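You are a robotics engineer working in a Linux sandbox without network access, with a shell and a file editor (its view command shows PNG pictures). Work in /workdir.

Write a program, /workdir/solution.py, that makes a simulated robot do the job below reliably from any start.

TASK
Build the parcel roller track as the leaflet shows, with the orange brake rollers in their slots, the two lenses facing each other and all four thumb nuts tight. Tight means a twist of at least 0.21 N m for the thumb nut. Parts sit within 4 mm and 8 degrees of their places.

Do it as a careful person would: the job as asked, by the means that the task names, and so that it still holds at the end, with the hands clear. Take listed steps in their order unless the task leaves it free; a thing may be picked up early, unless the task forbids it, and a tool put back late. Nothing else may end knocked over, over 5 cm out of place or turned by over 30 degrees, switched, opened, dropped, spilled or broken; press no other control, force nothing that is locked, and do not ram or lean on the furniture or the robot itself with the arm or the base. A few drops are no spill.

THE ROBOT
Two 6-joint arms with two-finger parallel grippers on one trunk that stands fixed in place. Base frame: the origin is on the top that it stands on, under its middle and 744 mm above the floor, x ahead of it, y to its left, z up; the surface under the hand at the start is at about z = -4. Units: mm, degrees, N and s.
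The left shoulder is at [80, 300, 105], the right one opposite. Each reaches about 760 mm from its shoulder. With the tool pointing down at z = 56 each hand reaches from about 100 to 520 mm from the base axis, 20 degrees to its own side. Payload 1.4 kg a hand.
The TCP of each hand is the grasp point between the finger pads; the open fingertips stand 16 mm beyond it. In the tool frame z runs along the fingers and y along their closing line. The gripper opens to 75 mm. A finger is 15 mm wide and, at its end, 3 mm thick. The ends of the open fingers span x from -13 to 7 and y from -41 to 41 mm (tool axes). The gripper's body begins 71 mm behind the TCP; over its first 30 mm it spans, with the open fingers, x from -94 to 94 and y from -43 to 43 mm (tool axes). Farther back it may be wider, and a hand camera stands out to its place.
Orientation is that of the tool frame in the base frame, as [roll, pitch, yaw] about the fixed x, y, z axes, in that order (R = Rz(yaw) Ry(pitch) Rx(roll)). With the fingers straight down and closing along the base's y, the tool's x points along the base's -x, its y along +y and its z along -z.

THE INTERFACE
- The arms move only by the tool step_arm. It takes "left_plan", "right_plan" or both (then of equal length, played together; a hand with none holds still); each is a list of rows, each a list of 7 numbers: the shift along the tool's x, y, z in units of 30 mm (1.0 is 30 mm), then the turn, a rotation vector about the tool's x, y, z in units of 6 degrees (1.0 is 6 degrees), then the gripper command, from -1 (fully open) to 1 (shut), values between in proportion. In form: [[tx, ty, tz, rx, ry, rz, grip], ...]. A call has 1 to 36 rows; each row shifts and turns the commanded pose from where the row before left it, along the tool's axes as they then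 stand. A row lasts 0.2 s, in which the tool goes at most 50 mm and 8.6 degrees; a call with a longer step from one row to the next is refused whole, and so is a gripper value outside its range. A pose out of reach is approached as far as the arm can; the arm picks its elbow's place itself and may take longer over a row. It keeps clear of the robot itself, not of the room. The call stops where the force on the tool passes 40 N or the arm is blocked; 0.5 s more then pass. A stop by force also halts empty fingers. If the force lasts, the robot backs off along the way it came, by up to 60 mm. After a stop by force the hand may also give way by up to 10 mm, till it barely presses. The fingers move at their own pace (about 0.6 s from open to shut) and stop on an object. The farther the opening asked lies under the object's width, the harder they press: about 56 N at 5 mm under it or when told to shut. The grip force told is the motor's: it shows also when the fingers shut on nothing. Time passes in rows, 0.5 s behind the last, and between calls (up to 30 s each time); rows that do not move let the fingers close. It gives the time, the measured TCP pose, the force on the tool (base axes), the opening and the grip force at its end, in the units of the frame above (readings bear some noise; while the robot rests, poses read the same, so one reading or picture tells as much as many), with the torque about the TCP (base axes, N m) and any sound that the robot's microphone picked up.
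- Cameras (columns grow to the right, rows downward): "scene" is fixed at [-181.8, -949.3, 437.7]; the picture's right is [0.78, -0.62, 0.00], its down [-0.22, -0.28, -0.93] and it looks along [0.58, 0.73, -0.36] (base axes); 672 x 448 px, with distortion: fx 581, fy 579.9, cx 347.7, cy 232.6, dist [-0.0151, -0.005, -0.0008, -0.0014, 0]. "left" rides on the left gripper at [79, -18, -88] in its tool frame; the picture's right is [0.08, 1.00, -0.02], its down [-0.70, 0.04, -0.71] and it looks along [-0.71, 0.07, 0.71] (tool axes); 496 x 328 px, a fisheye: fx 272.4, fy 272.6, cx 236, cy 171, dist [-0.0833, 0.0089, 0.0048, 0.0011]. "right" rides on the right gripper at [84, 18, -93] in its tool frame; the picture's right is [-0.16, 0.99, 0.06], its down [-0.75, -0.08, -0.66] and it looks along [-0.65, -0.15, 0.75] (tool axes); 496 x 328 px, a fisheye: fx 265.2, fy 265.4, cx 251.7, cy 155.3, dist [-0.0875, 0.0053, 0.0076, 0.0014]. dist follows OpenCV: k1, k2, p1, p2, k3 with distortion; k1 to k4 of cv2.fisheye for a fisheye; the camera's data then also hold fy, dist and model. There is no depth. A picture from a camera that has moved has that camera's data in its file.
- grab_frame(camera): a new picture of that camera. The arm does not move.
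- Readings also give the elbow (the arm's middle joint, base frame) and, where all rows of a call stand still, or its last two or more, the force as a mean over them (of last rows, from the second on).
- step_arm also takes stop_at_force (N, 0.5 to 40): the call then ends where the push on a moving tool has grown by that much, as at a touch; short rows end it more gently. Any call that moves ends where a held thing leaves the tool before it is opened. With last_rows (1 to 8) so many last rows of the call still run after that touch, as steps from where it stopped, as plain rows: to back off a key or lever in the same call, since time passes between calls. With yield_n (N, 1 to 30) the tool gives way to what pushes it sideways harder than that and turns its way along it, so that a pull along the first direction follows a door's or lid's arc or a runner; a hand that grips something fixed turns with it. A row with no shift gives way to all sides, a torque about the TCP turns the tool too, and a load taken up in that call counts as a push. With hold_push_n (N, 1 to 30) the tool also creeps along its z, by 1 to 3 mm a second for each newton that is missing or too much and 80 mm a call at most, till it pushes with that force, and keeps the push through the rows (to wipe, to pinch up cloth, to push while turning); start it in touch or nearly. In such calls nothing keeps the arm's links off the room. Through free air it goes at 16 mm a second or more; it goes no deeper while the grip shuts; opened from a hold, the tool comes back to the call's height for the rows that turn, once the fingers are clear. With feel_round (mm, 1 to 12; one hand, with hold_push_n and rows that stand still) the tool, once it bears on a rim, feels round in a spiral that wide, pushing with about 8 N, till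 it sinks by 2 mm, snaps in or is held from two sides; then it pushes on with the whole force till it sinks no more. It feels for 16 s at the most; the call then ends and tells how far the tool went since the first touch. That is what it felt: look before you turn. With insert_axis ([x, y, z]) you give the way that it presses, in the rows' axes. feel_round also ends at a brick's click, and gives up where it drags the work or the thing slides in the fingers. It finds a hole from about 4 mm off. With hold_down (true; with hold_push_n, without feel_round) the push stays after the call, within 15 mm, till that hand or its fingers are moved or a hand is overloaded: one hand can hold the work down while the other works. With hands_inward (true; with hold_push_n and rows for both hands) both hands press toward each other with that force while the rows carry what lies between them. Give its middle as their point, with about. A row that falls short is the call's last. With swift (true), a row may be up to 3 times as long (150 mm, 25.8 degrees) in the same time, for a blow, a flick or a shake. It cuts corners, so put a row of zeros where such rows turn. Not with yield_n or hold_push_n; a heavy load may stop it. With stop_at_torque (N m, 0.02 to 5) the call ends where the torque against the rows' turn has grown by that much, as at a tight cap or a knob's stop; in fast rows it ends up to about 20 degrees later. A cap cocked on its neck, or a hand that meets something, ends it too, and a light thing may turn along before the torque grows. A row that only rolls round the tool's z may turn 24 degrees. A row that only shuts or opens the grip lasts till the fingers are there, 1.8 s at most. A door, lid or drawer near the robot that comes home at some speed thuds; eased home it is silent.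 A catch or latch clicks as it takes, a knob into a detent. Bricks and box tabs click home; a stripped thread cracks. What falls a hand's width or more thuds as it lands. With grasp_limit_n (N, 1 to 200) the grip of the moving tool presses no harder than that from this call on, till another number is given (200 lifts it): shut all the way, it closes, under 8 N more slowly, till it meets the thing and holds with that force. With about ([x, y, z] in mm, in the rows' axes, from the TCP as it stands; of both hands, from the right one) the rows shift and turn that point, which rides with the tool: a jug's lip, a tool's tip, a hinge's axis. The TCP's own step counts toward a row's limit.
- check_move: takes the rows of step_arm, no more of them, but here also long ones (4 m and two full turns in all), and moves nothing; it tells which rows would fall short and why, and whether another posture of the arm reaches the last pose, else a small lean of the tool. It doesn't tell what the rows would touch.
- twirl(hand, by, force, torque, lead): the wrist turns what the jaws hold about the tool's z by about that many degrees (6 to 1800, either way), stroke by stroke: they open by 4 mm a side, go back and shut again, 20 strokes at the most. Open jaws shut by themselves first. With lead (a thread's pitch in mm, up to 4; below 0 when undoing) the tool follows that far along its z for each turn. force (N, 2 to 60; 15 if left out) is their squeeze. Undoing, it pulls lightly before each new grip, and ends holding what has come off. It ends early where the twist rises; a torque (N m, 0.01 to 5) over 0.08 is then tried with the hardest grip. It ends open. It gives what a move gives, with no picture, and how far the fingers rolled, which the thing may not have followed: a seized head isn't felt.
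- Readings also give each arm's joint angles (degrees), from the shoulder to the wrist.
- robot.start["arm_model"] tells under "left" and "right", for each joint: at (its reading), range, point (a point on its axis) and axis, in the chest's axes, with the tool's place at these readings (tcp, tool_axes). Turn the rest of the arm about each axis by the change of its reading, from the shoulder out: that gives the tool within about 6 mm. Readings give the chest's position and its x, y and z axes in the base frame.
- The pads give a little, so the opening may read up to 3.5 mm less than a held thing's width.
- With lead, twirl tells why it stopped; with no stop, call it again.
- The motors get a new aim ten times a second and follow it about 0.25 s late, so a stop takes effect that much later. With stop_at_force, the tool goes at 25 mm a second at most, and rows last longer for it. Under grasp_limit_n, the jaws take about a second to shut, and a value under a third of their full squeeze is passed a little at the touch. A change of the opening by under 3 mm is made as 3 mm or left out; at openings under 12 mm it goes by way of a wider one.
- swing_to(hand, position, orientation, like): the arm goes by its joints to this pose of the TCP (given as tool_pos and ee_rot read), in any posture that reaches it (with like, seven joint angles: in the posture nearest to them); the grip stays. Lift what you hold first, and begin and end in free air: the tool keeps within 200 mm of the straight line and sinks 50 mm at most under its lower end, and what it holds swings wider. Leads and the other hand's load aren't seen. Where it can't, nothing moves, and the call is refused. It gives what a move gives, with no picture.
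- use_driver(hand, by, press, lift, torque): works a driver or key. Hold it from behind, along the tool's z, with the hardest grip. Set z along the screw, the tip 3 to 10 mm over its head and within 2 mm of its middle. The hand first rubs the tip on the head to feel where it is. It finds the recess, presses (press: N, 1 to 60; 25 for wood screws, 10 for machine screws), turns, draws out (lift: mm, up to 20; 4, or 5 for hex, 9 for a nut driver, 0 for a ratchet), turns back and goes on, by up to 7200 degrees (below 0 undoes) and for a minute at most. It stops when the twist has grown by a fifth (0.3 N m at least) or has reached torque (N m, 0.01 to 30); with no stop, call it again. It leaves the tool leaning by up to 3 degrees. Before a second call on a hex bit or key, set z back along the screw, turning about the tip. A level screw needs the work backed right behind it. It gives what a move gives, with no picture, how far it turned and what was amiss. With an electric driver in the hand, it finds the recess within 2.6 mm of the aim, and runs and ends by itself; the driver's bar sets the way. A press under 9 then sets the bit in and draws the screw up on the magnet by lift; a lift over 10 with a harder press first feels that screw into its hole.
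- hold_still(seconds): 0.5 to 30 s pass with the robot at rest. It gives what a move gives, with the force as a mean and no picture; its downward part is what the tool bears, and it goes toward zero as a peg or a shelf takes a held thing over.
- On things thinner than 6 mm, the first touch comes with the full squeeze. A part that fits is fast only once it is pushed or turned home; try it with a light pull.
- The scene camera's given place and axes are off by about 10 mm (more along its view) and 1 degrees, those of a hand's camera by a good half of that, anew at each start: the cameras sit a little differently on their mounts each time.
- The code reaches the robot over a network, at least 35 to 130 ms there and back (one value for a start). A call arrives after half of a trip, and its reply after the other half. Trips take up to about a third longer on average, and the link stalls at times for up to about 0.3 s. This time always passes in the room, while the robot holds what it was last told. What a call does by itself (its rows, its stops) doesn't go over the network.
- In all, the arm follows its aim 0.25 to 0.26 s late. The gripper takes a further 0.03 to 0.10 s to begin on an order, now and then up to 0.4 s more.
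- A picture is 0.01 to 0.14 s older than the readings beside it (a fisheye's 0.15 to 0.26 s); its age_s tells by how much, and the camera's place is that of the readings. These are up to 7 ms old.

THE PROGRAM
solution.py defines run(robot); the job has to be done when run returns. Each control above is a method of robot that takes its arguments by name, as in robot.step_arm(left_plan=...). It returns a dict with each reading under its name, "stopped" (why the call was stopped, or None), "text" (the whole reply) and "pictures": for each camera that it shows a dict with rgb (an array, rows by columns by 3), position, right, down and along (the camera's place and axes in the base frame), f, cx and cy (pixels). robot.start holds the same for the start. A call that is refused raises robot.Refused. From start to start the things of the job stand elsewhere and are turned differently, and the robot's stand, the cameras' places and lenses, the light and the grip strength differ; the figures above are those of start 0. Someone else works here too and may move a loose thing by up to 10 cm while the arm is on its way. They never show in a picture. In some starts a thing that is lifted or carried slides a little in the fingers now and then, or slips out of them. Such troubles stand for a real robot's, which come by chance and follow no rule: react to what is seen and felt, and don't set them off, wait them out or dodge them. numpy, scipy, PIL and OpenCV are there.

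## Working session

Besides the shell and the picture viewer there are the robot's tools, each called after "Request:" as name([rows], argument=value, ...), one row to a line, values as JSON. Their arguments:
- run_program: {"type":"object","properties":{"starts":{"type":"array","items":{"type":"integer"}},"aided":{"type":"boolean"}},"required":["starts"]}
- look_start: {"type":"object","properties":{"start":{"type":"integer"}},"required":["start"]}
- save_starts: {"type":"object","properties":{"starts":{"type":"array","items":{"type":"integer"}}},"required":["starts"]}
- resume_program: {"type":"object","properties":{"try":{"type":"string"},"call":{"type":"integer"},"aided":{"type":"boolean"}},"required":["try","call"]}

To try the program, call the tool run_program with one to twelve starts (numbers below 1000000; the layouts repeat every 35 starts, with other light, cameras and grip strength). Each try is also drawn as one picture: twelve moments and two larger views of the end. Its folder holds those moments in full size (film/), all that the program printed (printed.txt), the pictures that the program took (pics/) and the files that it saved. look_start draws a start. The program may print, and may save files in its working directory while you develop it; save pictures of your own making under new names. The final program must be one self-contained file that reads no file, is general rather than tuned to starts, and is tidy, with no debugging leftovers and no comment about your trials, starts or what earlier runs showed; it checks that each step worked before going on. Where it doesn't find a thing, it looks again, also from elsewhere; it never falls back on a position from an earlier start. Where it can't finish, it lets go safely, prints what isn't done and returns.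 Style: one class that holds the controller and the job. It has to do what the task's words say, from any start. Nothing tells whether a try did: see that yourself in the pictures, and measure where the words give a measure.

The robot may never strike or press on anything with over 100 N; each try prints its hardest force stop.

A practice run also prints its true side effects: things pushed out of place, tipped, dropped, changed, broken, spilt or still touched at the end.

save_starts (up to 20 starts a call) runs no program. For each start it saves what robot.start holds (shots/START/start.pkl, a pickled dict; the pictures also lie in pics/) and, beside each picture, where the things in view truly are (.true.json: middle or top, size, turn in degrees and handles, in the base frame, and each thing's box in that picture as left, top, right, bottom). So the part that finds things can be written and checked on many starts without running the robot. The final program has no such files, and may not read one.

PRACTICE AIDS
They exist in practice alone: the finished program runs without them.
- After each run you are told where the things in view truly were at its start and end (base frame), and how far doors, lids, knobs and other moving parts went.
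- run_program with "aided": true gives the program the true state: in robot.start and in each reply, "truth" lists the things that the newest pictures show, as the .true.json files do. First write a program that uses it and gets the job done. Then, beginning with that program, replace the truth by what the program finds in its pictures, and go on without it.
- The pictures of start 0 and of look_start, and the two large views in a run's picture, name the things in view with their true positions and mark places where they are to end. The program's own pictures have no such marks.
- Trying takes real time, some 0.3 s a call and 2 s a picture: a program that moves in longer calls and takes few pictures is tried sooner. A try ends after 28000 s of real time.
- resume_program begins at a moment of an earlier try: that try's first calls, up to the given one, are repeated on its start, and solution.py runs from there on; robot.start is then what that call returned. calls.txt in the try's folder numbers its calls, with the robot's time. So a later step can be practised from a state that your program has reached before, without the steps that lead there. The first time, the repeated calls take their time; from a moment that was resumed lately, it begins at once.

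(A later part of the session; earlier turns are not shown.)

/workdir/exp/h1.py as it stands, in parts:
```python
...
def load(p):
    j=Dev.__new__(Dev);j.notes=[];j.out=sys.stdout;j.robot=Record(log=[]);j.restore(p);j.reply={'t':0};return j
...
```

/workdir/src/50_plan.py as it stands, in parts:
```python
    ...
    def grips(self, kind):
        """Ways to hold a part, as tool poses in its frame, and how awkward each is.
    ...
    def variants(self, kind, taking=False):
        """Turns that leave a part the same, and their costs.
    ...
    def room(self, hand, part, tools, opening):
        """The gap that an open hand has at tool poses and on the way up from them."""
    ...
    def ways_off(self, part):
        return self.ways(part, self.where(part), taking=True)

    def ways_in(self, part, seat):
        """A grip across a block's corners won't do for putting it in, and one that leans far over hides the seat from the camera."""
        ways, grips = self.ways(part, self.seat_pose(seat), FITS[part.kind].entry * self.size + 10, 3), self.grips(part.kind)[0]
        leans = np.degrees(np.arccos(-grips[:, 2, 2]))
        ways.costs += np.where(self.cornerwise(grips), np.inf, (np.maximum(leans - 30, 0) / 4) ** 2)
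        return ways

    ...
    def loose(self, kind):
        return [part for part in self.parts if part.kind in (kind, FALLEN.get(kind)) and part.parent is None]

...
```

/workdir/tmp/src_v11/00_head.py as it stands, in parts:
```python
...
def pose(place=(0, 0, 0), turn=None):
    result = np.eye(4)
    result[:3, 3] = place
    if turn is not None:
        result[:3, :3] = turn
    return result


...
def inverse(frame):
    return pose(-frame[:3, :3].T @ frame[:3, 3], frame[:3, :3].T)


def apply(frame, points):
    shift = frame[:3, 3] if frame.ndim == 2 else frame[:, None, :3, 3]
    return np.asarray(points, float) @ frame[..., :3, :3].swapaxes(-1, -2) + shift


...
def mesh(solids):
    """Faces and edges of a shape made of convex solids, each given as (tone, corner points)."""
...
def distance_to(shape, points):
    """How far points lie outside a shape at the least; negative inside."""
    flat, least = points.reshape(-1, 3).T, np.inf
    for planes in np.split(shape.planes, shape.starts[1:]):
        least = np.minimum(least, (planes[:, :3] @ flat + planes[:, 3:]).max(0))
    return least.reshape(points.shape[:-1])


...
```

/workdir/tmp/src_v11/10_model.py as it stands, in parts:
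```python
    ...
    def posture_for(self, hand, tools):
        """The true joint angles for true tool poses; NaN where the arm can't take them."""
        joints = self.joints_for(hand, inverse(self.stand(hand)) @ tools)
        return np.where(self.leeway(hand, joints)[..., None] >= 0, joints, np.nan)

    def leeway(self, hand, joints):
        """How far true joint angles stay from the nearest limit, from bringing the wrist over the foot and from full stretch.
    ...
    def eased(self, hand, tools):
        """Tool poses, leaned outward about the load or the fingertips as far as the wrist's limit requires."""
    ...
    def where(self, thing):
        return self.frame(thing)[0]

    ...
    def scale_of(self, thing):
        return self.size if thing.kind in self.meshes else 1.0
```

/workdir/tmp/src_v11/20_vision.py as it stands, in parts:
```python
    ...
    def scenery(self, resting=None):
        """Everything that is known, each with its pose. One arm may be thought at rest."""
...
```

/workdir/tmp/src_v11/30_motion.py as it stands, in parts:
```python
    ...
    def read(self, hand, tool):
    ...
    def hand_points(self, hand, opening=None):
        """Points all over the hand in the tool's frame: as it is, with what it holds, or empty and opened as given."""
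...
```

Request:
run_program(starts=[735,750,759,736,737,739,740,742,743,745,746,749])

```text
start 735: the program ran to its end; ended at 1406 s after 545 calls; force stops 0; side effects: none; picture: runs/054_start735/film.png
truly, at the start (base frame, mm): track base middle [279.0, -90.0, 35.0], turned -91.0 degrees; slotted rail middle [442.0, 119.0, 12.0], turned -92.0 degrees; guide bar middle [522.0, 119.0, 6.0], turned -89.0 degrees; slotted rail middle [446.0, -313.0, 12.0], turned -91.0 degrees; guide bar middle [526.0, -274.0, 6.0], turned -87.0 degrees; roller middle [280.0, 336.0, 15.0], turned -88.0 degrees; roller middle [340.0, -497.0, 15.0], turned -69.0 degrees; roller middle [283.0, 226.0, 15.0], turned -88.0 degrees; roller middle [282.0, -343.0, 15.0], turned -69.0 degrees; brake roller middle [285.0, 171.0, 15.0], turned -88.0 degrees; roller middle [320.0, -446.0, 15.0], turned -69.0 degrees; brake roller middle [282.0, 281.0, 15.0], turned -88.0 degrees; roller middle [301.0, -394.0, 15.0], turned -69.0 degrees; end stop middle [465.0, -588.0, 37.0], turned 94.0 degrees; light sensor middle [226.0, 427.0, 20.0], turned 97.0 degrees; reflector middle [573.0, 306.0, 20.0], turned 84.0 degrees
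truly, at the end (base frame, mm): track base middle [279.0, -90.0, 35.0], turned -91.0 degrees; slotted rail middle [213.0, -88.0, 25.0], turned -92.0 degrees; guide bar middle [522.0, 119.0, 6.0], turned -89.0 degrees; slotted rail middle [345.0, -91.0, 25.0], turned -91.0 degrees; guide bar middle [526.0, -274.0, 6.0], turned -87.0 degrees; roller middle [282.0, 30.0, 32.0], turned -91.0 degrees; roller middle [277.0, -209.0, 32.0], turned -91.0 degrees; roller middle [282.0, -5.0, 32.0], turned -91.0 degrees; roller middle [281.0, -39.0, 32.0], turned -91.0 degrees; brake roller middle [279.0, -175.0, 32.0], turned -91.0 degrees; roller middle [279.0, -140.0, 32.0], turned -91.0 degrees; brake roller middle [282.0, 282.0, 15.0], turned -88.0 degrees; roller middle [280.0, -73.0, 32.0], turned -91.0 degrees; end stop middle [465.0, -588.0, 37.0], turned 94.0 degrees; light sensor middle [226.0, 427.0, 20.0], turned 97.0 degrees; reflector middle [573.0, 306.0, 20.0], turned 84.0 degrees
Mishap: the roller can't be taken from where it lies
Mishap: the roller can't be taken from where it lies
Mishap: the roller can't be taken from where it lies
Mishap: the brake can't be taken from where it lies
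Mishap: the brake can't be taken from where it lies
Mishap: the brake can't be taken from where it lies
Mishap: the brake can't be taken from where it lies
Mishap: the brake can't be taken from where it lies
Mishap: the brake can't be taken from where it lies
Mishap: the brake can't be taken from where it lies
Mishap: the brake can't be taken from where it lies
Mishap: the brake can't be taken from where it lies
Mishap: the brake can't be taken from where it lies
Mishap: the brake can't be taken from where it lies
Mishap: the brake can't be taken from where it lies
Not done: brake, bar, bar, nut, nut, nut, nut, reflector, sensor, stop

start 750: the program ran to its end; ended at 2910 s after 1484 calls; force stops 0; side effects: none; picture: runs/054_start750/film.png
truly, at the start (base frame, mm): track base middle [286.0, -190.0, 39.0], turned -101.0 degrees; slotted rail middle [474.0, 95.0, 16.0], turned 82.0 degrees; guide bar middle [519.0, 12.0, 9.0], turned -101.0 degrees; slotted rail middle [380.0, -381.0, 16.0], turned -102.0 degrees; guide bar middle [429.0, -439.0, 9.0], turned -102.0 degrees; roller middle [353.0, 283.0, 19.0], turned -87.0 degrees; roller middle [195.0, -587.0, 19.0], turned -101.0 degrees; roller middle [359.0, 169.0, 19.0], turned -87.0 degrees; roller middle [226.0, -420.0, 19.0], turned -101.0 degrees; brake roller middle [362.0, 111.0, 19.0], turned -87.0 degrees; roller middle [205.0, -531.0, 19.0], turned -101.0 degrees; brake roller middle [356.0, 226.0, 19.0], turned -87.0 degrees; roller middle [216.0, -474.0, 19.0], turned -101.0 degrees; end stop middle [190.0, -669.0, 42.0], turned -126.0 degrees; light sensor middle [292.0, 351.0, 24.0], turned 49.0 degrees; reflector middle [249.0, 65.0, 24.0], turned -14.0 degrees
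truly, at the end (base frame, mm): track base middle [286.0, -190.0, 39.0], turned -101.0 degrees; slotted rail middle [219.0, -178.0, 29.0], turned 79.0 degrees; guide bar middle [353.0, -203.0, 56.0], turned -101.0 degrees; slotted rail middle [353.0, -203.0, 29.0], turned 79.0 degrees; guide bar middle [219.0, -178.0, 56.0], turned -101.0 degrees; roller middle [311.0, -68.0, 37.0], turned -100.0 degrees; roller middle [291.0, -173.0, 37.0], turned -101.0 degrees; roller middle [305.0, -103.0, 37.0], turned -100.0 degrees; roller middle [264.0, -313.0, 37.0], turned -101.0 degrees; brake roller middle [285.0, -208.0, 37.0], turned -100.0 degrees; roller middle [278.0, -243.0, 37.0], turned -100.0 degrees; brake roller middle [271.0, -278.0, 37.0], turned 79.0 degrees; roller middle [298.0, -138.0, 37.0], turned -101.0 degrees; end stop middle [252.0, -371.0, 49.0], turned -101.0 degrees; reflector middle [387.0, -23.0, 65.0], turned -99.0 degrees; thumb nut middle [382.0, -51.0, 74.0], turned 3.0 degrees
Mishap: the nut doesn't go in
Mishap: the nut was set down, to be sought afresh
The track is built.

start 759: the program ran to its end; ended at 2593 s after 1236 calls; force stops 0; side effects: none; picture: runs/054_start759/film.png
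truly, at the start (base frame, mm): track base middle [284.0, -123.0, 37.0], turned -101.0 degrees; slotted rail middle [440.0, 16.0, 12.0], turned -102.0 degrees; guide bar middle [486.0, 56.0, 5.0], turned -102.0 degrees; slotted rail middle [391.0, -384.0, 12.0], turned -100.0 degrees; guide bar middle [433.0, -383.0, 5.0], turned -100.0 degrees; roller middle [320.0, 347.0, 15.0], turned -79.0 degrees; roller middle [204.0, -549.0, 15.0], turned -101.0 degrees; roller middle [343.0, 226.0, 15.0], turned -79.0 degrees; roller middle [238.0, -369.0, 15.0], turned -101.0 degrees; brake roller middle [354.0, 166.0, 15.0], turned -79.0 degrees; roller middle [216.0, -489.0, 15.0], turned -101.0 degrees; brake roller middle [332.0, 287.0, 15.0], turned -79.0 degrees; roller middle [227.0, -429.0, 15.0], turned -101.0 degrees; end stop middle [139.0, -588.0, 40.0], turned 98.0 degrees; light sensor middle [463.0, 261.0, 21.0], turned -153.0 degrees; reflector middle [173.0, 145.0, 21.0], turned -124.0 degrees
truly, at the end (base frame, mm): track base middle [284.0, -123.0, 37.0], turned -101.0 degrees; slotted rail middle [356.0, -137.0, 26.0], turned -101.0 degrees; guide bar middle [212.0, -110.0, 54.0], turned -101.0 degrees; slotted rail middle [212.0, -110.0, 26.0], turned 79.0 degrees; guide bar middle [357.0, -137.0, 54.0], turned -101.0 degrees; roller middle [304.0, -30.0, 34.0], turned -101.0 degrees; roller middle [276.0, -180.0, 34.0], turned -101.0 degrees; roller middle [311.0, 7.0, 34.0], turned -101.0 degrees; roller middle [261.0, -255.0, 34.0], turned -100.0 degrees; brake roller middle [266.0, -217.0, 34.0], turned -101.0 degrees; roller middle [290.0, -105.0, 34.0], turned -101.0 degrees; brake roller middle [283.0, -142.0, 34.0], turned -100.0 degrees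; roller middle [295.0, -67.0, 34.0], turned -101.0 degrees; end stop middle [248.0, -316.0, 48.0], turned -101.0 degrees; reflector middle [391.0, 56.0, 64.0], turned -100.0 degrees; thumb nut middle [386.0, 26.0, 73.0], turned 134.0 degrees
The track is built.

start 736: the program ran to its end; ended at 2560 s after 1234 calls; force stops 0; side effects: none; picture: runs/054_start736/film.png
truly, at the start (base frame, mm): track base middle [210.0, -23.0, 34.0], turned -88.0 degrees; slotted rail middle [370.0, 209.0, 10.0], turned -87.0 degrees; guide bar middle [429.0, 173.0, 3.0], turned -92.0 degrees; slotted rail middle [399.0, -225.0, 10.0], turned -91.0 degrees; guide bar middle [450.0, -219.0, 3.0], turned -90.0 degrees; roller middle [249.0, 406.0, 13.0], turned -88.0 degrees; roller middle [278.0, -451.0, 13.0], turned -84.0 degrees; roller middle [253.0, 287.0, 13.0], turned -88.0 degrees; roller middle [261.0, -274.0, 13.0], turned -84.0 degrees; brake roller middle [255.0, 228.0, 13.0], turned -88.0 degrees; roller middle [272.0, -392.0, 13.0], turned -84.0 degrees; brake roller middle [251.0, 347.0, 13.0], turned -88.0 degrees; roller middle [267.0, -333.0, 13.0], turned -84.0 degrees; end stop middle [249.0, -553.0, 37.0], turned 127.0 degrees; light sensor middle [497.0, 343.0, 18.0], turned 5.0 degrees; reflector middle [604.0, 371.0, 18.0], turned -157.0 degrees
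truly, at the end (base frame, mm): track base middle [210.0, -23.0, 34.0], turned -88.0 degrees; slotted rail middle [138.0, -26.0, 23.0], turned -88.0 degrees; guide bar middle [138.0, -27.0, 51.0], turned -88.0 degrees; slotted rail middle [281.0, -21.0, 23.0], turned -88.0 degrees; guide bar middle [281.0, -21.0, 51.0], turned -88.0 degrees; roller middle [206.0, 106.0, 31.0], turned -88.0 degrees; roller middle [216.0, -153.0, 31.0], turned -88.0 degrees; roller middle [208.0, 69.0, 31.0], turned -88.0 degrees; roller middle [214.0, -79.0, 31.0], turned -88.0 degrees; brake roller middle [212.0, -42.0, 31.0], turned -88.0 degrees; roller middle [211.0, -5.0, 31.0], turned -88.0 degrees; brake roller middle [212.0, -116.0, 31.0], turned 92.0 degrees; roller middle [209.0, 31.0, 31.0], turned -88.0 degrees; end stop middle [216.0, -214.0, 44.0], turned 92.0 degrees; light sensor middle [132.0, 164.0, 60.0], turned -88.0 degrees; reflector middle [273.0, 169.0, 60.0], turned -88.0 degrees
The track is built.

start 737: the program ran to its end; ended at 3193 s after 1629 calls; force stops 0; side effects: none; picture: runs/054_start737/film.png
truly, at the start (base frame, mm): track base middle [237.0, -38.0, 39.0], turned -100.0 degrees; slotted rail middle [491.0, 86.0, 15.0], turned -114.0 degrees; guide bar middle [558.0, 110.0, 8.0], turned -107.0 degrees; slotted rail middle [369.0, -305.0, 15.0], turned -102.0 degrees; guide bar middle [448.0, -308.0, 8.0], turned -94.0 degrees; roller middle [408.0, 396.0, 18.0], turned -99.0 degrees; roller middle [218.0, -472.0, 18.0], turned -102.0 degrees; roller middle [389.0, 278.0, 18.0], turned -99.0 degrees; roller middle [254.0, -296.0, 18.0], turned -102.0 degrees; brake roller middle [379.0, 219.0, 18.0],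 turned -99.0 degrees; roller middle [230.0, -413.0, 18.0], turned -102.0 degrees; brake roller middle [399.0, 337.0, 18.0], turned -99.0 degrees; roller middle [242.0, -355.0, 18.0], turned -102.0 degrees; end stop middle [99.0, -486.0, 42.0], turned 54.0 degrees; light sensor middle [486.0, 433.0, 23.0], turned 4.0 degrees; reflector middle [631.0, 180.0, 23.0], turned -23.0 degrees
truly, at the end (base frame, mm): track base middle [237.0, -38.0, 39.0], turned -100.0 degrees; slotted rail middle [167.0, -25.0, 29.0], turned 80.0 degrees; guide bar middle [166.0, -25.0, 56.0], turned -100.0 degrees; slotted rail middle [308.0, -51.0, 29.0], turned -100.0 degrees; guide bar middle [308.0, -51.0, 56.0], turned 80.0 degrees; roller middle [258.0, 91.0, 37.0], turned -100.0 degrees; roller middle [211.0, -166.0, 37.0], turned -100.0 degrees; roller middle [251.0, 54.0, 37.0], turned -100.0 degrees; roller middle [238.0, -19.0, 37.0], turned -101.0 degrees; brake roller middle [232.0, -55.0, 37.0], turned -100.0 degrees; roller middle [245.0, 17.0, 37.0], turned -101.0 degrees; brake roller middle [220.0, -128.0, 37.0], turned -100.0 degrees; roller middle [225.0, -92.0, 37.0], turned -100.0 degrees; end stop middle [202.0, -227.0, 50.0], turned 80.0 degrees; light sensor middle [202.0, 163.0, 66.0], turned -100.0 degrees; reflector middle [341.0, 137.0, 66.0], turned -100.0 degrees
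Mishap: the bar doesn't go in
Mishap: the bar was set down, to be sought afresh
Mishap: the bar doesn't go in
Mishap: the bar was set down, to be sought afresh
Mishap: the stop doesn't sit right
The track is built.

start 739: the program ran to its end; ended at 2484 s after 1250 calls; force stops 0; side effects: none; picture: runs/054_start739/film.png
truly, at the start (base frame, mm): track base middle [299.0, -118.0, 42.0], turned -96.0 degrees; slotted rail middle [449.0, 66.0, 17.0], turned -93.0 degrees; guide bar middle [510.0, 77.0, 10.0], turned -90.0 degrees; slotted rail middle [430.0, -337.0, 17.0], turned -87.0 degrees; guide bar middle [492.0, -324.0, 10.0], turned -92.0 degrees; roller middle [340.0, 318.0, 20.0], turned -95.0 degrees; roller middle [262.0, -557.0, 20.0], turned -94.0 degrees; roller middle [329.0, 195.0, 20.0], turned -95.0 degrees; roller middle [276.0, -373.0, 20.0], turned -94.0 degrees; brake roller middle [323.0, 134.0, 20.0], turned -95.0 degrees; roller middle [267.0, -496.0, 20.0], turned -94.0 degrees; brake roller middle [334.0, 257.0, 20.0], turned -95.0 degrees; roller middle [272.0, -434.0, 20.0], turned -94.0 degrees; end stop middle [264.0, -654.0, 45.0], turned 96.0 degrees; light sensor middle [129.0, 128.0, 26.0], turned 119.0 degrees; reflector middle [452.0, 288.0, 26.0], turned 75.0 degrees
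truly, at the end (base frame, mm): track base middle [299.0, -118.0, 42.0], turned -96.0 degrees; slotted rail middle [226.0, -111.0, 31.0], turned -96.0 degrees; guide bar middle [225.0, -111.0, 59.0], turned -96.0 degrees; slotted rail middle [372.0, -127.0, 31.0], turned 84.0 degrees; guide bar middle [373.0, -126.0, 59.0], turned -96.0 degrees; roller middle [295.0, -176.0, 39.0], turned -96.0 degrees; roller middle [312.0, -23.0, 39.0], turned -96.0 degrees; roller middle [303.0, -99.0, 39.0], turned -96.0 degrees; brake roller middle [290.0, -214.0, 39.0], turned 84.0 degrees; roller middle [285.0, -252.0, 39.0], turned -96.0 degrees; brake roller middle [299.0, -139.0, 39.0], turned -96.0 degrees; roller middle [307.0, -61.0, 39.0], turned -96.0 degrees; end stop middle [278.0, -315.0, 53.0], turned 84.0 degrees; light sensor middle [248.0, 85.0, 69.0], turned -96.0 degrees; reflector middle [393.0, 70.0, 69.0], turned -96.0 degrees; thumb nut middle [354.0, -291.0, 79.0], turned -146.0 degrees
The track is built.

start 740: the program ran to its end; ended at 2701 s after 1418 calls; force stops 0; side effects: none; picture: runs/054_start740/film.png
truly, at the start (base frame, mm): track base middle [353.0, -126.0, 36.0], turned -80.0 degrees; slotted rail middle [460.0, 137.0, 13.0], turned -74.0 degrees; guide bar middle [512.0, 138.0, 6.0], turned -79.0 degrees; slotted rail middle [510.0, -268.0, 13.0], turned 99.0 degrees; guide bar middle [586.0, -269.0, 6.0], turned -77.0 degrees; roller middle [270.0, 295.0, 16.0], turned -111.0 degrees; roller middle [428.0, -532.0, 16.0], turned -83.0 degrees; roller middle [230.0, 190.0, 16.0], turned -111.0 degrees; roller middle [406.0, -364.0, 16.0], turned -83.0 degrees; brake roller middle [209.0, 137.0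, 16.0], turned -111.0 degrees; roller middle [421.0, -476.0, 16.0], turned -83.0 degrees; brake roller middle [250.0, 242.0, 16.0], turned -111.0 degrees; roller middle [414.0, -420.0, 16.0], turned -83.0 degrees; end stop middle [439.0, -624.0, 39.0], turned 65.0 degrees; light sensor middle [178.0, 348.0, 21.0], turned 62.0 degrees; reflector middle [401.0, 433.0, 21.0], turned 138.0 degrees
truly, at the end (base frame, mm): track base middle [353.0, -126.0, 36.0], turned -80.0 degrees; slotted rail middle [287.0, -137.0, 25.0], turned -81.0 degrees; guide bar middle [286.0, -137.0, 52.0], turned -80.0 degrees; slotted rail middle [420.0, -115.0, 25.0], turned -81.0 degrees; guide bar middle [420.0, -114.0, 52.0], turned 100.0 degrees; roller middle [335.0, -4.0, 33.0], turned -81.0 degrees; roller middle [372.0, -248.0, 33.0], turned -81.0 degrees; roller middle [341.0, -39.0, 33.0], turned -81.0 degrees; roller middle [363.0, -178.0, 33.0], turned -81.0 degrees; brake roller middle [369.0, -212.0, 33.0], turned -81.0 degrees; roller middle [352.0, -108.0, 33.0], turned -81.0 degrees; brake roller middle [356.0, -143.0, 33.0], turned 99.0 degrees; roller middle [346.0, -74.0, 33.0], turned -81.0 degrees; end stop middle [383.0, -305.0, 45.0], turned 99.0 degrees; light sensor middle [257.0, 41.0, 60.0], turned -80.0 degrees; reflector middle [390.0, 63.0, 60.0], turned -80.0 degrees
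The track is built.

start 742: the program ran to its end; ended at 2682 s after 1320 calls; force stops 0; side effects: none; picture: runs/054_start742/film.png
truly, at the start (base frame, mm): track base middle [282.0, 73.0, 35.0], turned -82.0 degrees; slotted rail middle [449.0, 321.0, 11.0], turned -88.0 degrees; guide bar middle [527.0, 152.0, 4.0], turned -82.0 degrees; slotted rail middle [458.0, -160.0, 11.0], turned -91.0 degrees; guide bar middle [527.0, -155.0, 4.0], turned -82.0 degrees; roller middle [249.0, 507.0, 14.0], turned -71.0 degrees; roller middle [330.0, -350.0, 14.0], turned -89.0 degrees; roller middle [288.0, 397.0, 14.0], turned -71.0 degrees; roller middle [326.0, -177.0, 14.0], turned -89.0 degrees; brake roller middle [307.0, 342.0, 14.0], turned -71.0 degrees; roller middle [329.0, -294.0, 14.0], turned -89.0 degrees; brake roller middle [268.0, 452.0, 14.0], turned -71.0 degrees; roller middle [327.0, -235.0, 14.0], turned -89.0 degrees; end stop middle [233.0, -422.0, 38.0], turned 120.0 degrees; light sensor middle [183.0, 592.0, 19.0], turned -79.0 degrees; reflector middle [550.0, 408.0, 19.0], turned -60.0 degrees
truly, at the end (base frame, mm): track base middle [282.0, 73.0, 35.0], turned -82.0 degrees; slotted rail middle [351.0, 83.0, 24.0], turned -82.0 degrees; guide bar middle [212.0, 62.0, 52.0], turned -82.0 degrees; slotted rail middle [212.0, 64.0, 24.0], turned -82.0 degrees; guide bar middle [351.0, 82.0, 52.0], turned -82.0 degrees; roller middle [290.0, 19.0, 32.0], turned -82.0 degrees; roller middle [277.0, 127.0, 32.0], turned -82.0 degrees; brake roller middle [294.0, -16.0, 32.0], turned -82.0 degrees; roller middle [300.0, -53.0, 32.0], turned -82.0 degrees; brake roller middle [284.0, 56.0, 32.0], turned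 -82.0 degrees; roller middle [282.0, 92.0, 32.0], turned -82.0 degrees; end stop middle [308.0, -113.0, 45.0], turned 98.0 degrees; light sensor middle [187.0, 248.0, 61.0], turned -82.0 degrees; thumb nut middle [234.0, -93.0, 70.0], turned 43.0 degrees; thumb nut middle [372.0, -74.0, 70.0], turned 77.0 degrees; thumb nut middle [191.0, 219.0, 70.0], turned -161.0 degrees
The track is built.

start 743: the program ran to its end; ended at 2632 s after 1297 calls; force stops 0; side effects: none; picture: runs/054_start743/film.png
truly, at the start (base frame, mm): track base middle [294.0, -50.0, 38.0], turned -98.0 degrees; slotted rail middle [462.0, 183.0, 13.0], turned -94.0 degrees; guide bar middle [529.0, 227.0, 6.0], turned -101.0 degrees; slotted rail middle [407.0, -273.0, 13.0], turned -103.0 degrees; guide bar middle [457.0, -296.0, 6.0], turned -99.0 degrees; roller middle [313.0, 405.0, 16.0], turned -100.0 degrees; roller middle [235.0, -480.0, 16.0], turned -98.0 degrees; roller middle [291.0, 284.0, 16.0], turned -100.0 degrees; roller middle [260.0, -298.0, 16.0], turned -98.0 degrees; brake roller middle [280.0, 224.0, 16.0], turned -100.0 degrees; roller middle [243.0, -419.0, 16.0], turned -98.0 degrees; brake roller middle [302.0, 345.0, 16.0], turned -100.0 degrees; roller middle [251.0, -359.0, 16.0], turned -98.0 degrees; end stop middle [85.0, -542.0, 41.0], turned 65.0 degrees; light sensor middle [629.0, 262.0, 22.0], turned 180.0 degrees; reflector middle [249.0, 471.0, 22.0], turned 132.0 degrees
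truly, at the end (base frame, mm): track base middle [294.0, -50.0, 38.0], turned -98.0 degrees; slotted rail middle [221.0, -41.0, 27.0], turned -98.0 degrees; guide bar middle [221.0, -39.0, 55.0], turned 82.0 degrees; slotted rail middle [365.0, -60.0, 27.0], turned 82.0 degrees; guide bar middle [367.0, -61.0, 55.0], turned -98.0 degrees; roller middle [309.0, 82.0, 35.0], turned -98.0 degrees; roller middle [277.0, -183.0, 35.0], turned -98.0 degrees; roller middle [307.0, 44.0, 35.0], turned -98.0 degrees; roller middle [297.0, -32.0, 35.0], turned -98.0 degrees; brake roller middle [293.0, -69.0, 35.0], turned -98.0 degrees; roller middle [302.0, 6.0, 35.0], turned -98.0 degrees; brake roller middle [283.0, -144.0, 35.0], turned -98.0 degrees; roller middle [288.0, -106.0, 35.0], turned -98.0 degrees; end stop middle [267.0, -244.0, 49.0], turned 82.0 degrees; light sensor middle [248.0, 153.0, 65.0], turned -98.0 degrees; reflector middle [392.0, 133.0, 65.0], turned -97.0 degrees
The track is built.

start 745: the program ran to its end; ended at 2980 s after 1426 calls; force stops 0; side effects: none; picture: runs/054_start745/film.png
truly, at the start (base frame, mm): track base middle [327.0, 3.0, 36.0], turned -75.0 degrees; slotted rail middle [412.0, 266.0, 11.0], turned -76.0 degrees; guide bar middle [468.0, 273.0, 4.0], turned -83.0 degrees; slotted rail middle [509.0, -163.0, 11.0], turned -81.0 degrees; guide bar middle [577.0, -139.0, 4.0], turned -68.0 degrees; roller middle [210.0, 425.0, 14.0], turned -74.0 degrees; roller middle [448.0, -409.0, 14.0], turned -75.0 degrees; roller middle [244.0, 307.0, 14.0], turned -74.0 degrees; roller middle [401.0, -233.0, 14.0], turned -75.0 degrees; brake roller middle [261.0, 249.0, 14.0], turned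 -74.0 degrees; roller middle [432.0, -351.0, 14.0], turned -75.0 degrees; brake roller middle [227.0, 366.0, 14.0], turned -74.0 degrees; roller middle [416.0, -292.0, 14.0], turned -75.0 degrees; end stop middle [400.0, -521.0, 39.0], turned 137.0 degrees; light sensor middle [133.0, 180.0, 19.0], turned -173.0 degrees; reflector middle [156.0, 497.0, 19.0], turned 80.0 degrees
truly, at the end (base frame, mm): track base middle [327.0, 3.0, 36.0], turned -75.0 degrees; slotted rail middle [397.0, 21.0, 25.0], turned -75.0 degrees; guide bar middle [398.0, 22.0, 53.0], turned -75.0 degrees; slotted rail middle [257.0, -16.0, 25.0], turned 105.0 degrees; guide bar middle [257.0, -17.0, 53.0], turned -75.0 degrees; roller middle [293.0, 131.0, 33.0], turned -75.0 degrees; roller middle [322.0, 21.0, 33.0], turned -75.0 degrees; roller middle [303.0, 94.0, 33.0], turned -75.0 degrees; roller middle [363.0, -125.0, 33.0], turned -75.0 degrees; brake roller middle [332.0, -15.0, 33.0], turned -75.0 degrees; roller middle [314.0, 58.0, 33.0], turned -75.0 degrees; brake roller middle [352.0, -89.0, 33.0], turned 105.0 degrees; roller middle [343.0, -51.0, 33.0], turned -75.0 degrees; end stop middle [377.0, -186.0, 46.0], turned 105.0 degrees; light sensor middle [207.0, 172.0, 63.0], turned -75.0 degrees; reflector middle [348.0, 210.0, 63.0], turned -75.0 degrees
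Mishap: the nut isn't where it should be
The track is built.

start 746: the program ran to its end; ended at 3679 s after 1982 calls; force stops 0; side effects: none; picture: runs/054_start746/film.png
truly, at the start (base frame, mm): track base middle [298.0, -90.0, 40.0], turned -88.0 degrees; slotted rail middle [436.0, 57.0, 17.0], turned -79.0 degrees; guide bar middle [496.0, 135.0, 10.0], turned -87.0 degrees; slotted rail middle [439.0, -302.0, 17.0], turned -84.0 degrees; guide bar middle [497.0, -301.0, 10.0], turned -84.0 degrees; roller middle [274.0, 342.0, 19.0], turned -88.0 degrees; roller middle [308.0, -522.0, 19.0], turned -84.0 degrees; roller middle [277.0, 226.0, 19.0], turned -88.0 degrees; roller middle [289.0, -349.0, 19.0], turned -84.0 degrees; brake roller middle [278.0, 168.0, 19.0], turned -88.0 degrees; roller middle [302.0, -465.0, 19.0], turned -84.0 degrees; brake roller middle [275.0, 284.0, 19.0], turned -88.0 degrees; roller middle [296.0, -407.0, 19.0], turned -84.0 degrees; end stop middle [374.0, -617.0, 43.0], turned 98.0 degrees; light sensor middle [215.0, 413.0, 25.0], turned 64.0 degrees; reflector middle [396.0, 363.0, 25.0], turned 131.0 degrees
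truly, at the end (base frame, mm): track base middle [298.0, -90.0, 40.0], turned -88.0 degrees; slotted rail middle [228.0, -91.0, 30.0], turned -88.0 degrees; guide bar middle [229.0, -93.0, 57.0], turned -88.0 degrees; slotted rail middle [368.0, -87.0, 30.0], turned 92.0 degrees; guide bar middle [368.0, -88.0, 57.0], turned -88.0 degrees; roller middle [296.0, 38.0, 37.0], turned -88.0 degrees; roller middle [301.0, -216.0, 37.0], turned -88.0 degrees; roller middle [294.0, 1.0, 37.0], turned -88.0 degrees; roller middle [296.0, -36.0, 37.0], turned -88.0 degrees; brake roller middle [300.0, -180.0, 37.0], turned 91.0 degrees; roller middle [299.0, -142.0, 37.0], turned -88.0 degrees; brake roller middle [298.0, -108.0, 37.0], turned -88.0 degrees; roller middle [298.0, -70.0, 37.0], turned -88.0 degrees; end stop middle [374.0, -617.0, 43.0], turned 98.0 degrees; light sensor middle [215.0, 413.0, 25.0], turned 64.0 degrees; reflector middle [396.0, 363.0, 25.0], turned 131.0 degrees
Mishap: the nut isn't where it should be
Mishap: no nut is seen
Mishap: no nut is seen
Mishap: no nut is seen
Mishap: no nut is seen
Mishap: no nut is seen
Mishap: the nut isn't where it should be
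Mishap: no nut is seen
Mishap: no nut is seen
Mishap: no nut is seen
Mishap: the nut isn't where it should be
Mishap: no nut is seen
Not done: nut, reflector, sensor, stop

start 749: the program ran to its end; ended at 2921 s after 1405 calls; force stops 0; side effects: none; picture: runs/054_start749/film.png
truly, at the start (base frame, mm): track base middle [283.0, -13.0, 38.0], turned -104.0 degrees; slotted rail middle [481.0, 185.0, 13.0], turned -106.0 degrees; guide bar middle [529.0, 155.0, 5.0], turned -106.0 degrees; slotted rail middle [330.0, -317.0, 13.0], turned -105.0 degrees; guide bar middle [397.0, -323.0, 5.0], turned -113.0 degrees; roller middle [390.0, 412.0, 16.0], turned -106.0 degrees; roller middle [175.0, -434.0, 16.0], turned -104.0 degrees; roller middle [355.0, 293.0, 16.0], turned -106.0 degrees; roller middle [221.0, -254.0, 16.0], turned -104.0 degrees; brake roller middle [338.0, 234.0, 16.0], turned -106.0 degrees; roller middle [191.0, -374.0, 16.0], turned -104.0 degrees; brake roller middle [373.0, 352.0, 16.0], turned -106.0 degrees; roller middle [206.0, -314.0, 16.0], turned -104.0 degrees; end stop middle [16.0, -475.0, 41.0], turned 99.0 degrees; light sensor middle [446.0, 237.0, 21.0], turned 176.0 degrees; reflector middle [559.0, 421.0, 21.0], turned -142.0 degrees
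truly, at the end (base frame, mm): track base middle [283.0, -13.0, 38.0], turned -104.0 degrees; slotted rail middle [212.0, 6.0, 27.0], turned -104.0 degrees; guide bar middle [211.0, 5.0, 55.0], turned 76.0 degrees; slotted rail middle [354.0, -32.0, 27.0], turned -104.0 degrees; guide bar middle [355.0, -30.0, 55.0], turned -105.0 degrees; roller middle [305.0, 81.0, 35.0], turned -105.0 degrees; roller middle [268.0, -68.0, 35.0], turned -105.0 degrees; roller middle [314.0, 119.0, 35.0], turned -105.0 degrees; roller middle [248.0, -143.0, 35.0], turned -105.0 degrees; brake roller middle [276.0, -31.0, 35.0], turned -105.0 degrees; roller middle [286.0, 6.0, 35.0], turned -104.0 degrees; brake roller middle [258.0, -105.0, 35.0], turned -105.0 degrees; roller middle [295.0, 43.0, 35.0], turned 76.0 degrees; end stop middle [233.0, -205.0, 49.0], turned -104.0 degrees; light sensor middle [261.0, 196.0, 65.0], turned -104.0 degrees; reflector middle [403.0, 160.0, 65.0], turned -105.0 degrees
The track is built.
```

```bash
cd /workdir; grep -E "==|TROUBLE|find|leaflet|sizes" runs/054_start735/say.txt | head -42 | cut -c1-190; echo; grep -E "== nut|TROUBLE|find .*nut|rake" runs/054_start746/say.txt | cut -c1-190
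```

```text
84 sizes [1.2  0.95 1.2  0.95 1.19 0.96 1.18 0.96 1.17 0.97]
84 leaflet [ 567.15 -136.23   -2.44  398.31] 0.36981478
84 leaflet [ 564.82 -925.35   -1.96  396.72] 0.1514608
84 find [('rail', 0.38), ('rail', 0.37), ('rail', 0.14)]
84 find [('bar', 0.54), ('bar', 0.54)]
84 find [('roller', 0.7), ('roller', 0.69), ('roller', 0.67), ('roller', 0.66), ('roller', 0.65), ('roller', 0.61), ('roller', 0.01)]
84 find [('brake', 0.58), ('brake', 0.55)]
84 find [('sensor', 0.5)]
84 find [('reflector', 0.51)]
84 find [('stop', 0.29), ('stop', 0.08)]
84 find [('nut', 0.59), ('nut', 0.46), ('nut', 0.43), ('nut', 0.36), ('nut', 0.05)]
118 leaflet [ 565.23 -136.29   -2.54  397.39] 0.36455765
118 leaflet [ 563.52 -923.73   -1.95  396.59] 0.19052105
118 == rail right 2.89 [ 0.  0. -1.] [-0.    0.   20.09] [ 444.33 -312.28] to [ 0. 69.] True t 232.6
160 == rail left 3.52 [ 0.1   0.   -0.99] [-0.42  0.   20.01] [440.83 118.69] to [  0. -69.] True t 305.4
200 == roller right 2.55 [ 0.  0. -1.] [-0.  0. 10.] [ 280.13 -341.31] to [-54.   0.] True t 373.8
229 == roller right 2.77 [ 0.  0. -1.] [-0.  0. 10.] [ 319.32 -444.26] to [54.  0.] True t 429.5
255 == roller right 2.89 [ 0.  0. -1.] [-0.  0. 10.] [ 338.37 -495.65] to [126.   0.] True t 476.9
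285 == roller left 2.97 [ 0.  0. -1.] [-0.  0. 10.] [278.46 335.97] to [-126.    0.] True t 529.9
314 == roller right 5.62 [ 0.  0. -1.] [-0.  0. 10.] [ 299.45 -393.14] to [-18.   0.] True t 580.5
343 == roller left inf [ 0.82  0.   -0.57] [-8.24  0.    5.66] [281.46 226.5 ] to [-90.   0.] True t 632.6
343 TROUBLE the roller can't be taken from where it lies
356 find [('roller', 0.64)]
356 == roller left inf [ 0.82  0.   -0.57] [-8.24  0.    5.66] [281.7  226.74] to [-90.   0.] True t 687.8
356 TROUBLE the roller can't be taken from where it lies
365 find [('roller', 0.65)]
365 == roller left inf [ 0.82  0.   -0.57] [-8.24  0.    5.66] [281.63 227.23] to [-90.   0.] True t 729.3
365 TROUBLE the roller can't be taken from where it lies
374 find [('roller', 0.65)]
374 == roller left 10.28 [ 0.1   0.   -0.99] [-1.05  0.    9.95] [282.23 226.44] to [-90.   0.] True t 771.5
402 == brake left 11.27 [ 0.21  0.   -0.98] [-2.08  0.    9.78] [284.24 171.98] to [90.  0.] True t 820.9
442 == brake left inf [ 0.82  0.   -0.57] [-8.24  0.    5.66] [281.27 281.55] to [18.  0.] True t 884.6
442 TROUBLE the brake can't be taken from where it lies
453 find [('brake', 0.52), ('brake', 0.04)]
453 == brake left inf [ 0.82  0.   -0.57] [-8.24  0.    5.66] [280.03 282.38] to [18.  0.] True t 936.4
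453 TROUBLE the brake can't be taken from where it lies
462 find [('brake', 0.57), ('brake', 0.05)]
462 == brake left inf [ 0.82  0.   -0.57] [-8.24  0.    5.66] [281.08 282.31] to [18.  0.] True t 981.3
462 TROUBLE the brake can't be taken from where it lies
471 find [('brake', 0.57), ('brake', 0.01)]
471 == brake left inf [ 0.82  0.   -0.57] [-8.24  0.    5.66] [281.78 282.45] to [18.  0.] True t 1028.5
471 TROUBLE the brake can't be taken from where it lies

84 find [('brake', 0.64), ('brake', 0.61)]
84 find [('nut', 0.57), ('nut', 0.55), ('nut', 0.53), ('nut', 0.44), ('nut', 0.07)]
395 == brake left 10.0 [ 0.  0. -1.] [-0.  0. 10.] [273.45 283.33] to [18.  0.] True t 706.0
428 == brake right 11.08 [-0.21  0.   -0.98] [2.08 0.   9.78] [277.01 167.5 ] to [90.  0.] True t 760.4
572 == nut left 2.37 [ 0.21  0.   -0.98] [-1.87  0.   19.81] [439.32 290.69] to [-156.   69.] True t 996.0
720 == nut right 2.24 [ 0.  0. -1.] [-0.    0.   20.01] [ 438.36 -561.66] to [156.  69.] True t 1344.9
881 == nut left 2.51 [ 0.1   0.   -0.99] [-0.94  0.   19.96] [301.33 400.47] to [-156.  -69.] True t 1707.0
1000 == nut right 15.07 [ 0.67  0.   -0.74] [-6.02  0.   17.7 ] [ 657.84 -489.05] to [156. -69.] True t 2007.1
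1054 TROUBLE the nut isn't where it should be
1066 find [('nut', 0.04), ('nut', 0.02)]
1148 find [('nut', 0.05), ('nut', 0.05)]
1148 TROUBLE no nut is seen
1228 find [('nut', 0.06), ('nut', 0.03)]
1228 TROUBLE no nut is seen
1308 find [('nut', 0.07), ('nut', 0.05)]
1308 TROUBLE no nut is seen
1388 find [('nut', 0.04), ('nut', 0.03)]
1388 TROUBLE no nut is seen
1468 find [('nut', 0.04), ('nut', 0.04)]
1468 TROUBLE no nut is seen
1548 find [('nut', 0.07), ('nut', 0.04)]
1548 == nut right 53.54 [ 0.  0. -1.] [-0.    0.   20.01] [  98.99 -205.66] to [156. -69.] True t 2926.9
1552 TROUBLE the nut isn't where it should be
1563 find [('nut', 0.07), ('nut', 0.05)]
1645 find [('nut', 0.05), ('nut', 0.04)]
1645 TROUBLE no nut is seen
1725 find [('nut', 0.05), ('nut', 0.04)]
1725 TROUBLE no nut is seen
1805 find [('nut', 0.03), ('nut', 0.03)]
1805 TROUBLE no nut is seen
1885 find [('nut', 0.08), ('nut', 0.05)]
1885 == nut left 59.19 [ 0.1   0.   -0.99] [-0.94  0.   19.97] [ 90.59 194.35] to [165.99 -75.06] False t 3503.5
1889 TROUBLE the nut isn't where it should be
1900 find [('nut', 0.11), ('nut', 0.08)]
1982 find [('nut', 0.06), ('nut', 0.05)]
1982 TROUBLE no nut is seen
```

```bash
cd /workdir; awk '$1>=1000 && $1<=1054' runs/054_start746/say.txt | cut -c1-170; python3 exp/ov.py 054_start746 3 1 1007 1016 1019 1024 1030 1040 1046 1050 1054 1060 1063 1066; cat > exp/r56.py <<'E'
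exec(open('exp/h1.py').read().split("def one")[0])
j=load('runs/054_start735/cp_0442_brake.pkl')
p=j.loose('brake')[0];seat=[s for s in j.steps[2] if not s.done][0]
print(j.size,j.ways_off(p).costs.min(1),j.ways_in(p,seat).costs.min(1))
def why(j,h,p,F,op,taking,n=6):
    (turns,extra),(grips,awk)=j.variants(p.kind,taking),j.grips(p.kind)
    tools=F@turns[:,None]@grips
    q=j.posture_for(h,tools);lee=j.leeway(h,q);raised=j.eased(h,pose([0,0,25])@tools);able=(lee>1.5)&(j.leeway(h,j.posture_for(h,raised))>1)
    g=j.room(h,p,tools[able],op);idx=np.argwhere(able);print(able.sum());pts=j.hand_points(h,op)
    for k in np.argsort(-np.where(g==-1,-99,g))[:n]:
        a,b=idx[k];T=tools[a,b];P=apply(T,pts)
        d={th.kind+str(i):(j.scale_of(th)*distance_to(th.mesh,apply(inverse(fr),P)/j.scale_of(th))) for i,(th,fr) in enumerate(j.scenery()) if th is not p and th.parent!=h}
        print(a,b,round(lee[a,b],1),round(g[k],1),[(n,round(v.min(),1),pts[v.argmin()].round().tolist()) for n,v in d.items() if v.min()<8])
why(j,'left',p,j.where(p),28*j.size+8,True)
for i,(th,fr) in enumerate(j.scenery()):
    if th in j.furniture: print(i,th.kind,th.mesh.low.round(),th.mesh.high.round())
E
OMP_NUM_THREADS=1 python3 exp/r56.py
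```

```text
1000 == nut right 15.07 [ 0.67  0.   -0.74] [-6.02  0.   17.7 ] [ 657.84 -489.05] to [156. -69.] True t 2007.1
1011 at grip 0.86 [-0.86 -0.55  0.95  0.1   0.37 -0.13]
1012 width 25.3 27.53
1014 held 0.59 [ 1.28 -0.06  0.38  0.02 -0.07 -0.01]
1017 hover [ -2.6 -13.5  50.6  -2.8 -13.6  47.6] sd 1.1 sh [0.71 0.49] [-12.3   0.2   2.2   0.1   6.4  -0.2] [ 0.1  0.2 -0. ] [-0.8, 0.5, -0.1]
1019 near [ 0.  -1.3 23.1  0.1 -1.3 22.8] sd 1.0 sh [0.59 0.37] [-12.8   0.2   2.4   0.1   6.5  -0.2] [ 0.1  0.2 -0. ] [0.7, -0.4, -0.5]
1023 set [ 0.3  0.  17.6 -0.8  0.2 17.1] sd 1.1 sh [0.6  0.31] [-13.    0.4   2.4   0.1   6.6  -0.1] [ 0.   0.2 -0. ] [-2.3, 1.2, -1.7]
1024 in [ 1.2  0.4 12.4 -0.4  0.8 12. ] sd 1.1 sh [0.6  0.31] [-13.    0.4   2.4   0.1   6.6  -0.1] [ 0.   0.2 -0. ] [0.5, 1.0, -0.4]
1026 sunk7 [ 3.2 16.8  6.8  3.6 16.5 10. ] sd 1.4 sh [0.68 0.32] [ 2.2  0.1  0.1 -0.1  0.  -0.7] [ 0.1  0.2 -0. ] [0.9, 0.3, 0.2]
1029 down [ 1.5 16.9  6.9  1.  16.9  8.9] sd 1.1 sh [0.66 0.32] [ 2.7  0.1  0.1 -0.2  0.2 -0.8] [ 0.1  0.2 -0. ] [-0.2, 0.3, 0.2]
1032 after 0 0.71 [-18.35   2.62  -6.01   1.72  -0.14  -5.66] base [10.2  -3.04  0.    0.    0.   -0.27]
1032 == strokes right [-0.1   0.   -0.99] [-130. -385.]
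1041 wrench [-0.01, 0.03, 0.01] [0.4, -0.8, -0.6] [ 0.24  0.29 -0.34  0.25  0.06  0.51]
1042 wrench [0.01, 0.04, 0.04] [0.2, -0.5, -1.7] [ 0.39  0.26 -0.38  0.24  0.12  0.75]
1043 wrench [-0.03, 0.03, 0.04] [0.4, -1.3, -0.9] [ 0.12  0.1  -0.36  0.19 -0.08  0.45]
1044 wrench [-0.06, 0.03, 0.05] [1.2, -1.6, -0.9] [ 0.22  0.21 -0.47  0.25 -0.06  0.74]
1045 wrench [-0.03, -0.02, 0.05] [0.5, -0.1, 0.0] [ 0.32  0.23 -0.59  0.3  -0.07  0.94]
1047 stroke False 255.0 [ 2.92  7.75  3.39  2.21 -1.04 -0.47] 0.0
1054 TROUBLE the nut isn't where it should be
0.9449529842841411 [2.26  inf] [inf inf]
252
0 49 32.7 4.5 [('wood29', np.float64(4.5), [8.0, -17.0, 16.0])]
0 16 32.7 4.5 [('wood29', np.float64(4.5), [8.0, -17.0, 16.0])]
0 82 32.4 4.5 [('wood29', np.float64(4.5), [8.0, -17.0, 16.0])]
0 50 27.9 4.1 [('wood29', np.float64(4.1), [-4.0, -19.0, 16.0])]
0 83 27.0 4.1 [('wood29', np.float64(4.1), [-4.0, -19.0, 16.0])]
0 17 27.5 4.1 [('wood29', np.float64(4.1), [-4.0, -19.0, 16.0])]
20 arm [-250.  -62.    0.] [ 62.  62. 500.]
21 arm [ 556. -341.    0.] [717.  62. 250.]
22 arm [  557. -1127.     0.] [ 713. -726.  250.]
23 wood [ 272. -481.    0.] [ 365. -409.    9.]
24 wood [ 252. -429.    0.] [ 346. -357.    9.]
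25 wood [239. 203.   0.] [324. 250.   9.]
26 wood [ 292. -532.    0.] [ 385. -460.    9.]
27 wood [ 233. -378.    0.] [ 327. -306.    9.]
28 wood [236. 313.   0.] [320. 359.   9.]
29 wood [238. 258.   0.] [322. 305.   9.]
30 wood [241. 148.   0.] [325. 195.   9.]
31 wood [ 432. -613.    0.] [ 497. -564.   26.]
32 wood [ 206. -996.    0.] [ 350. -716.  135.]
```

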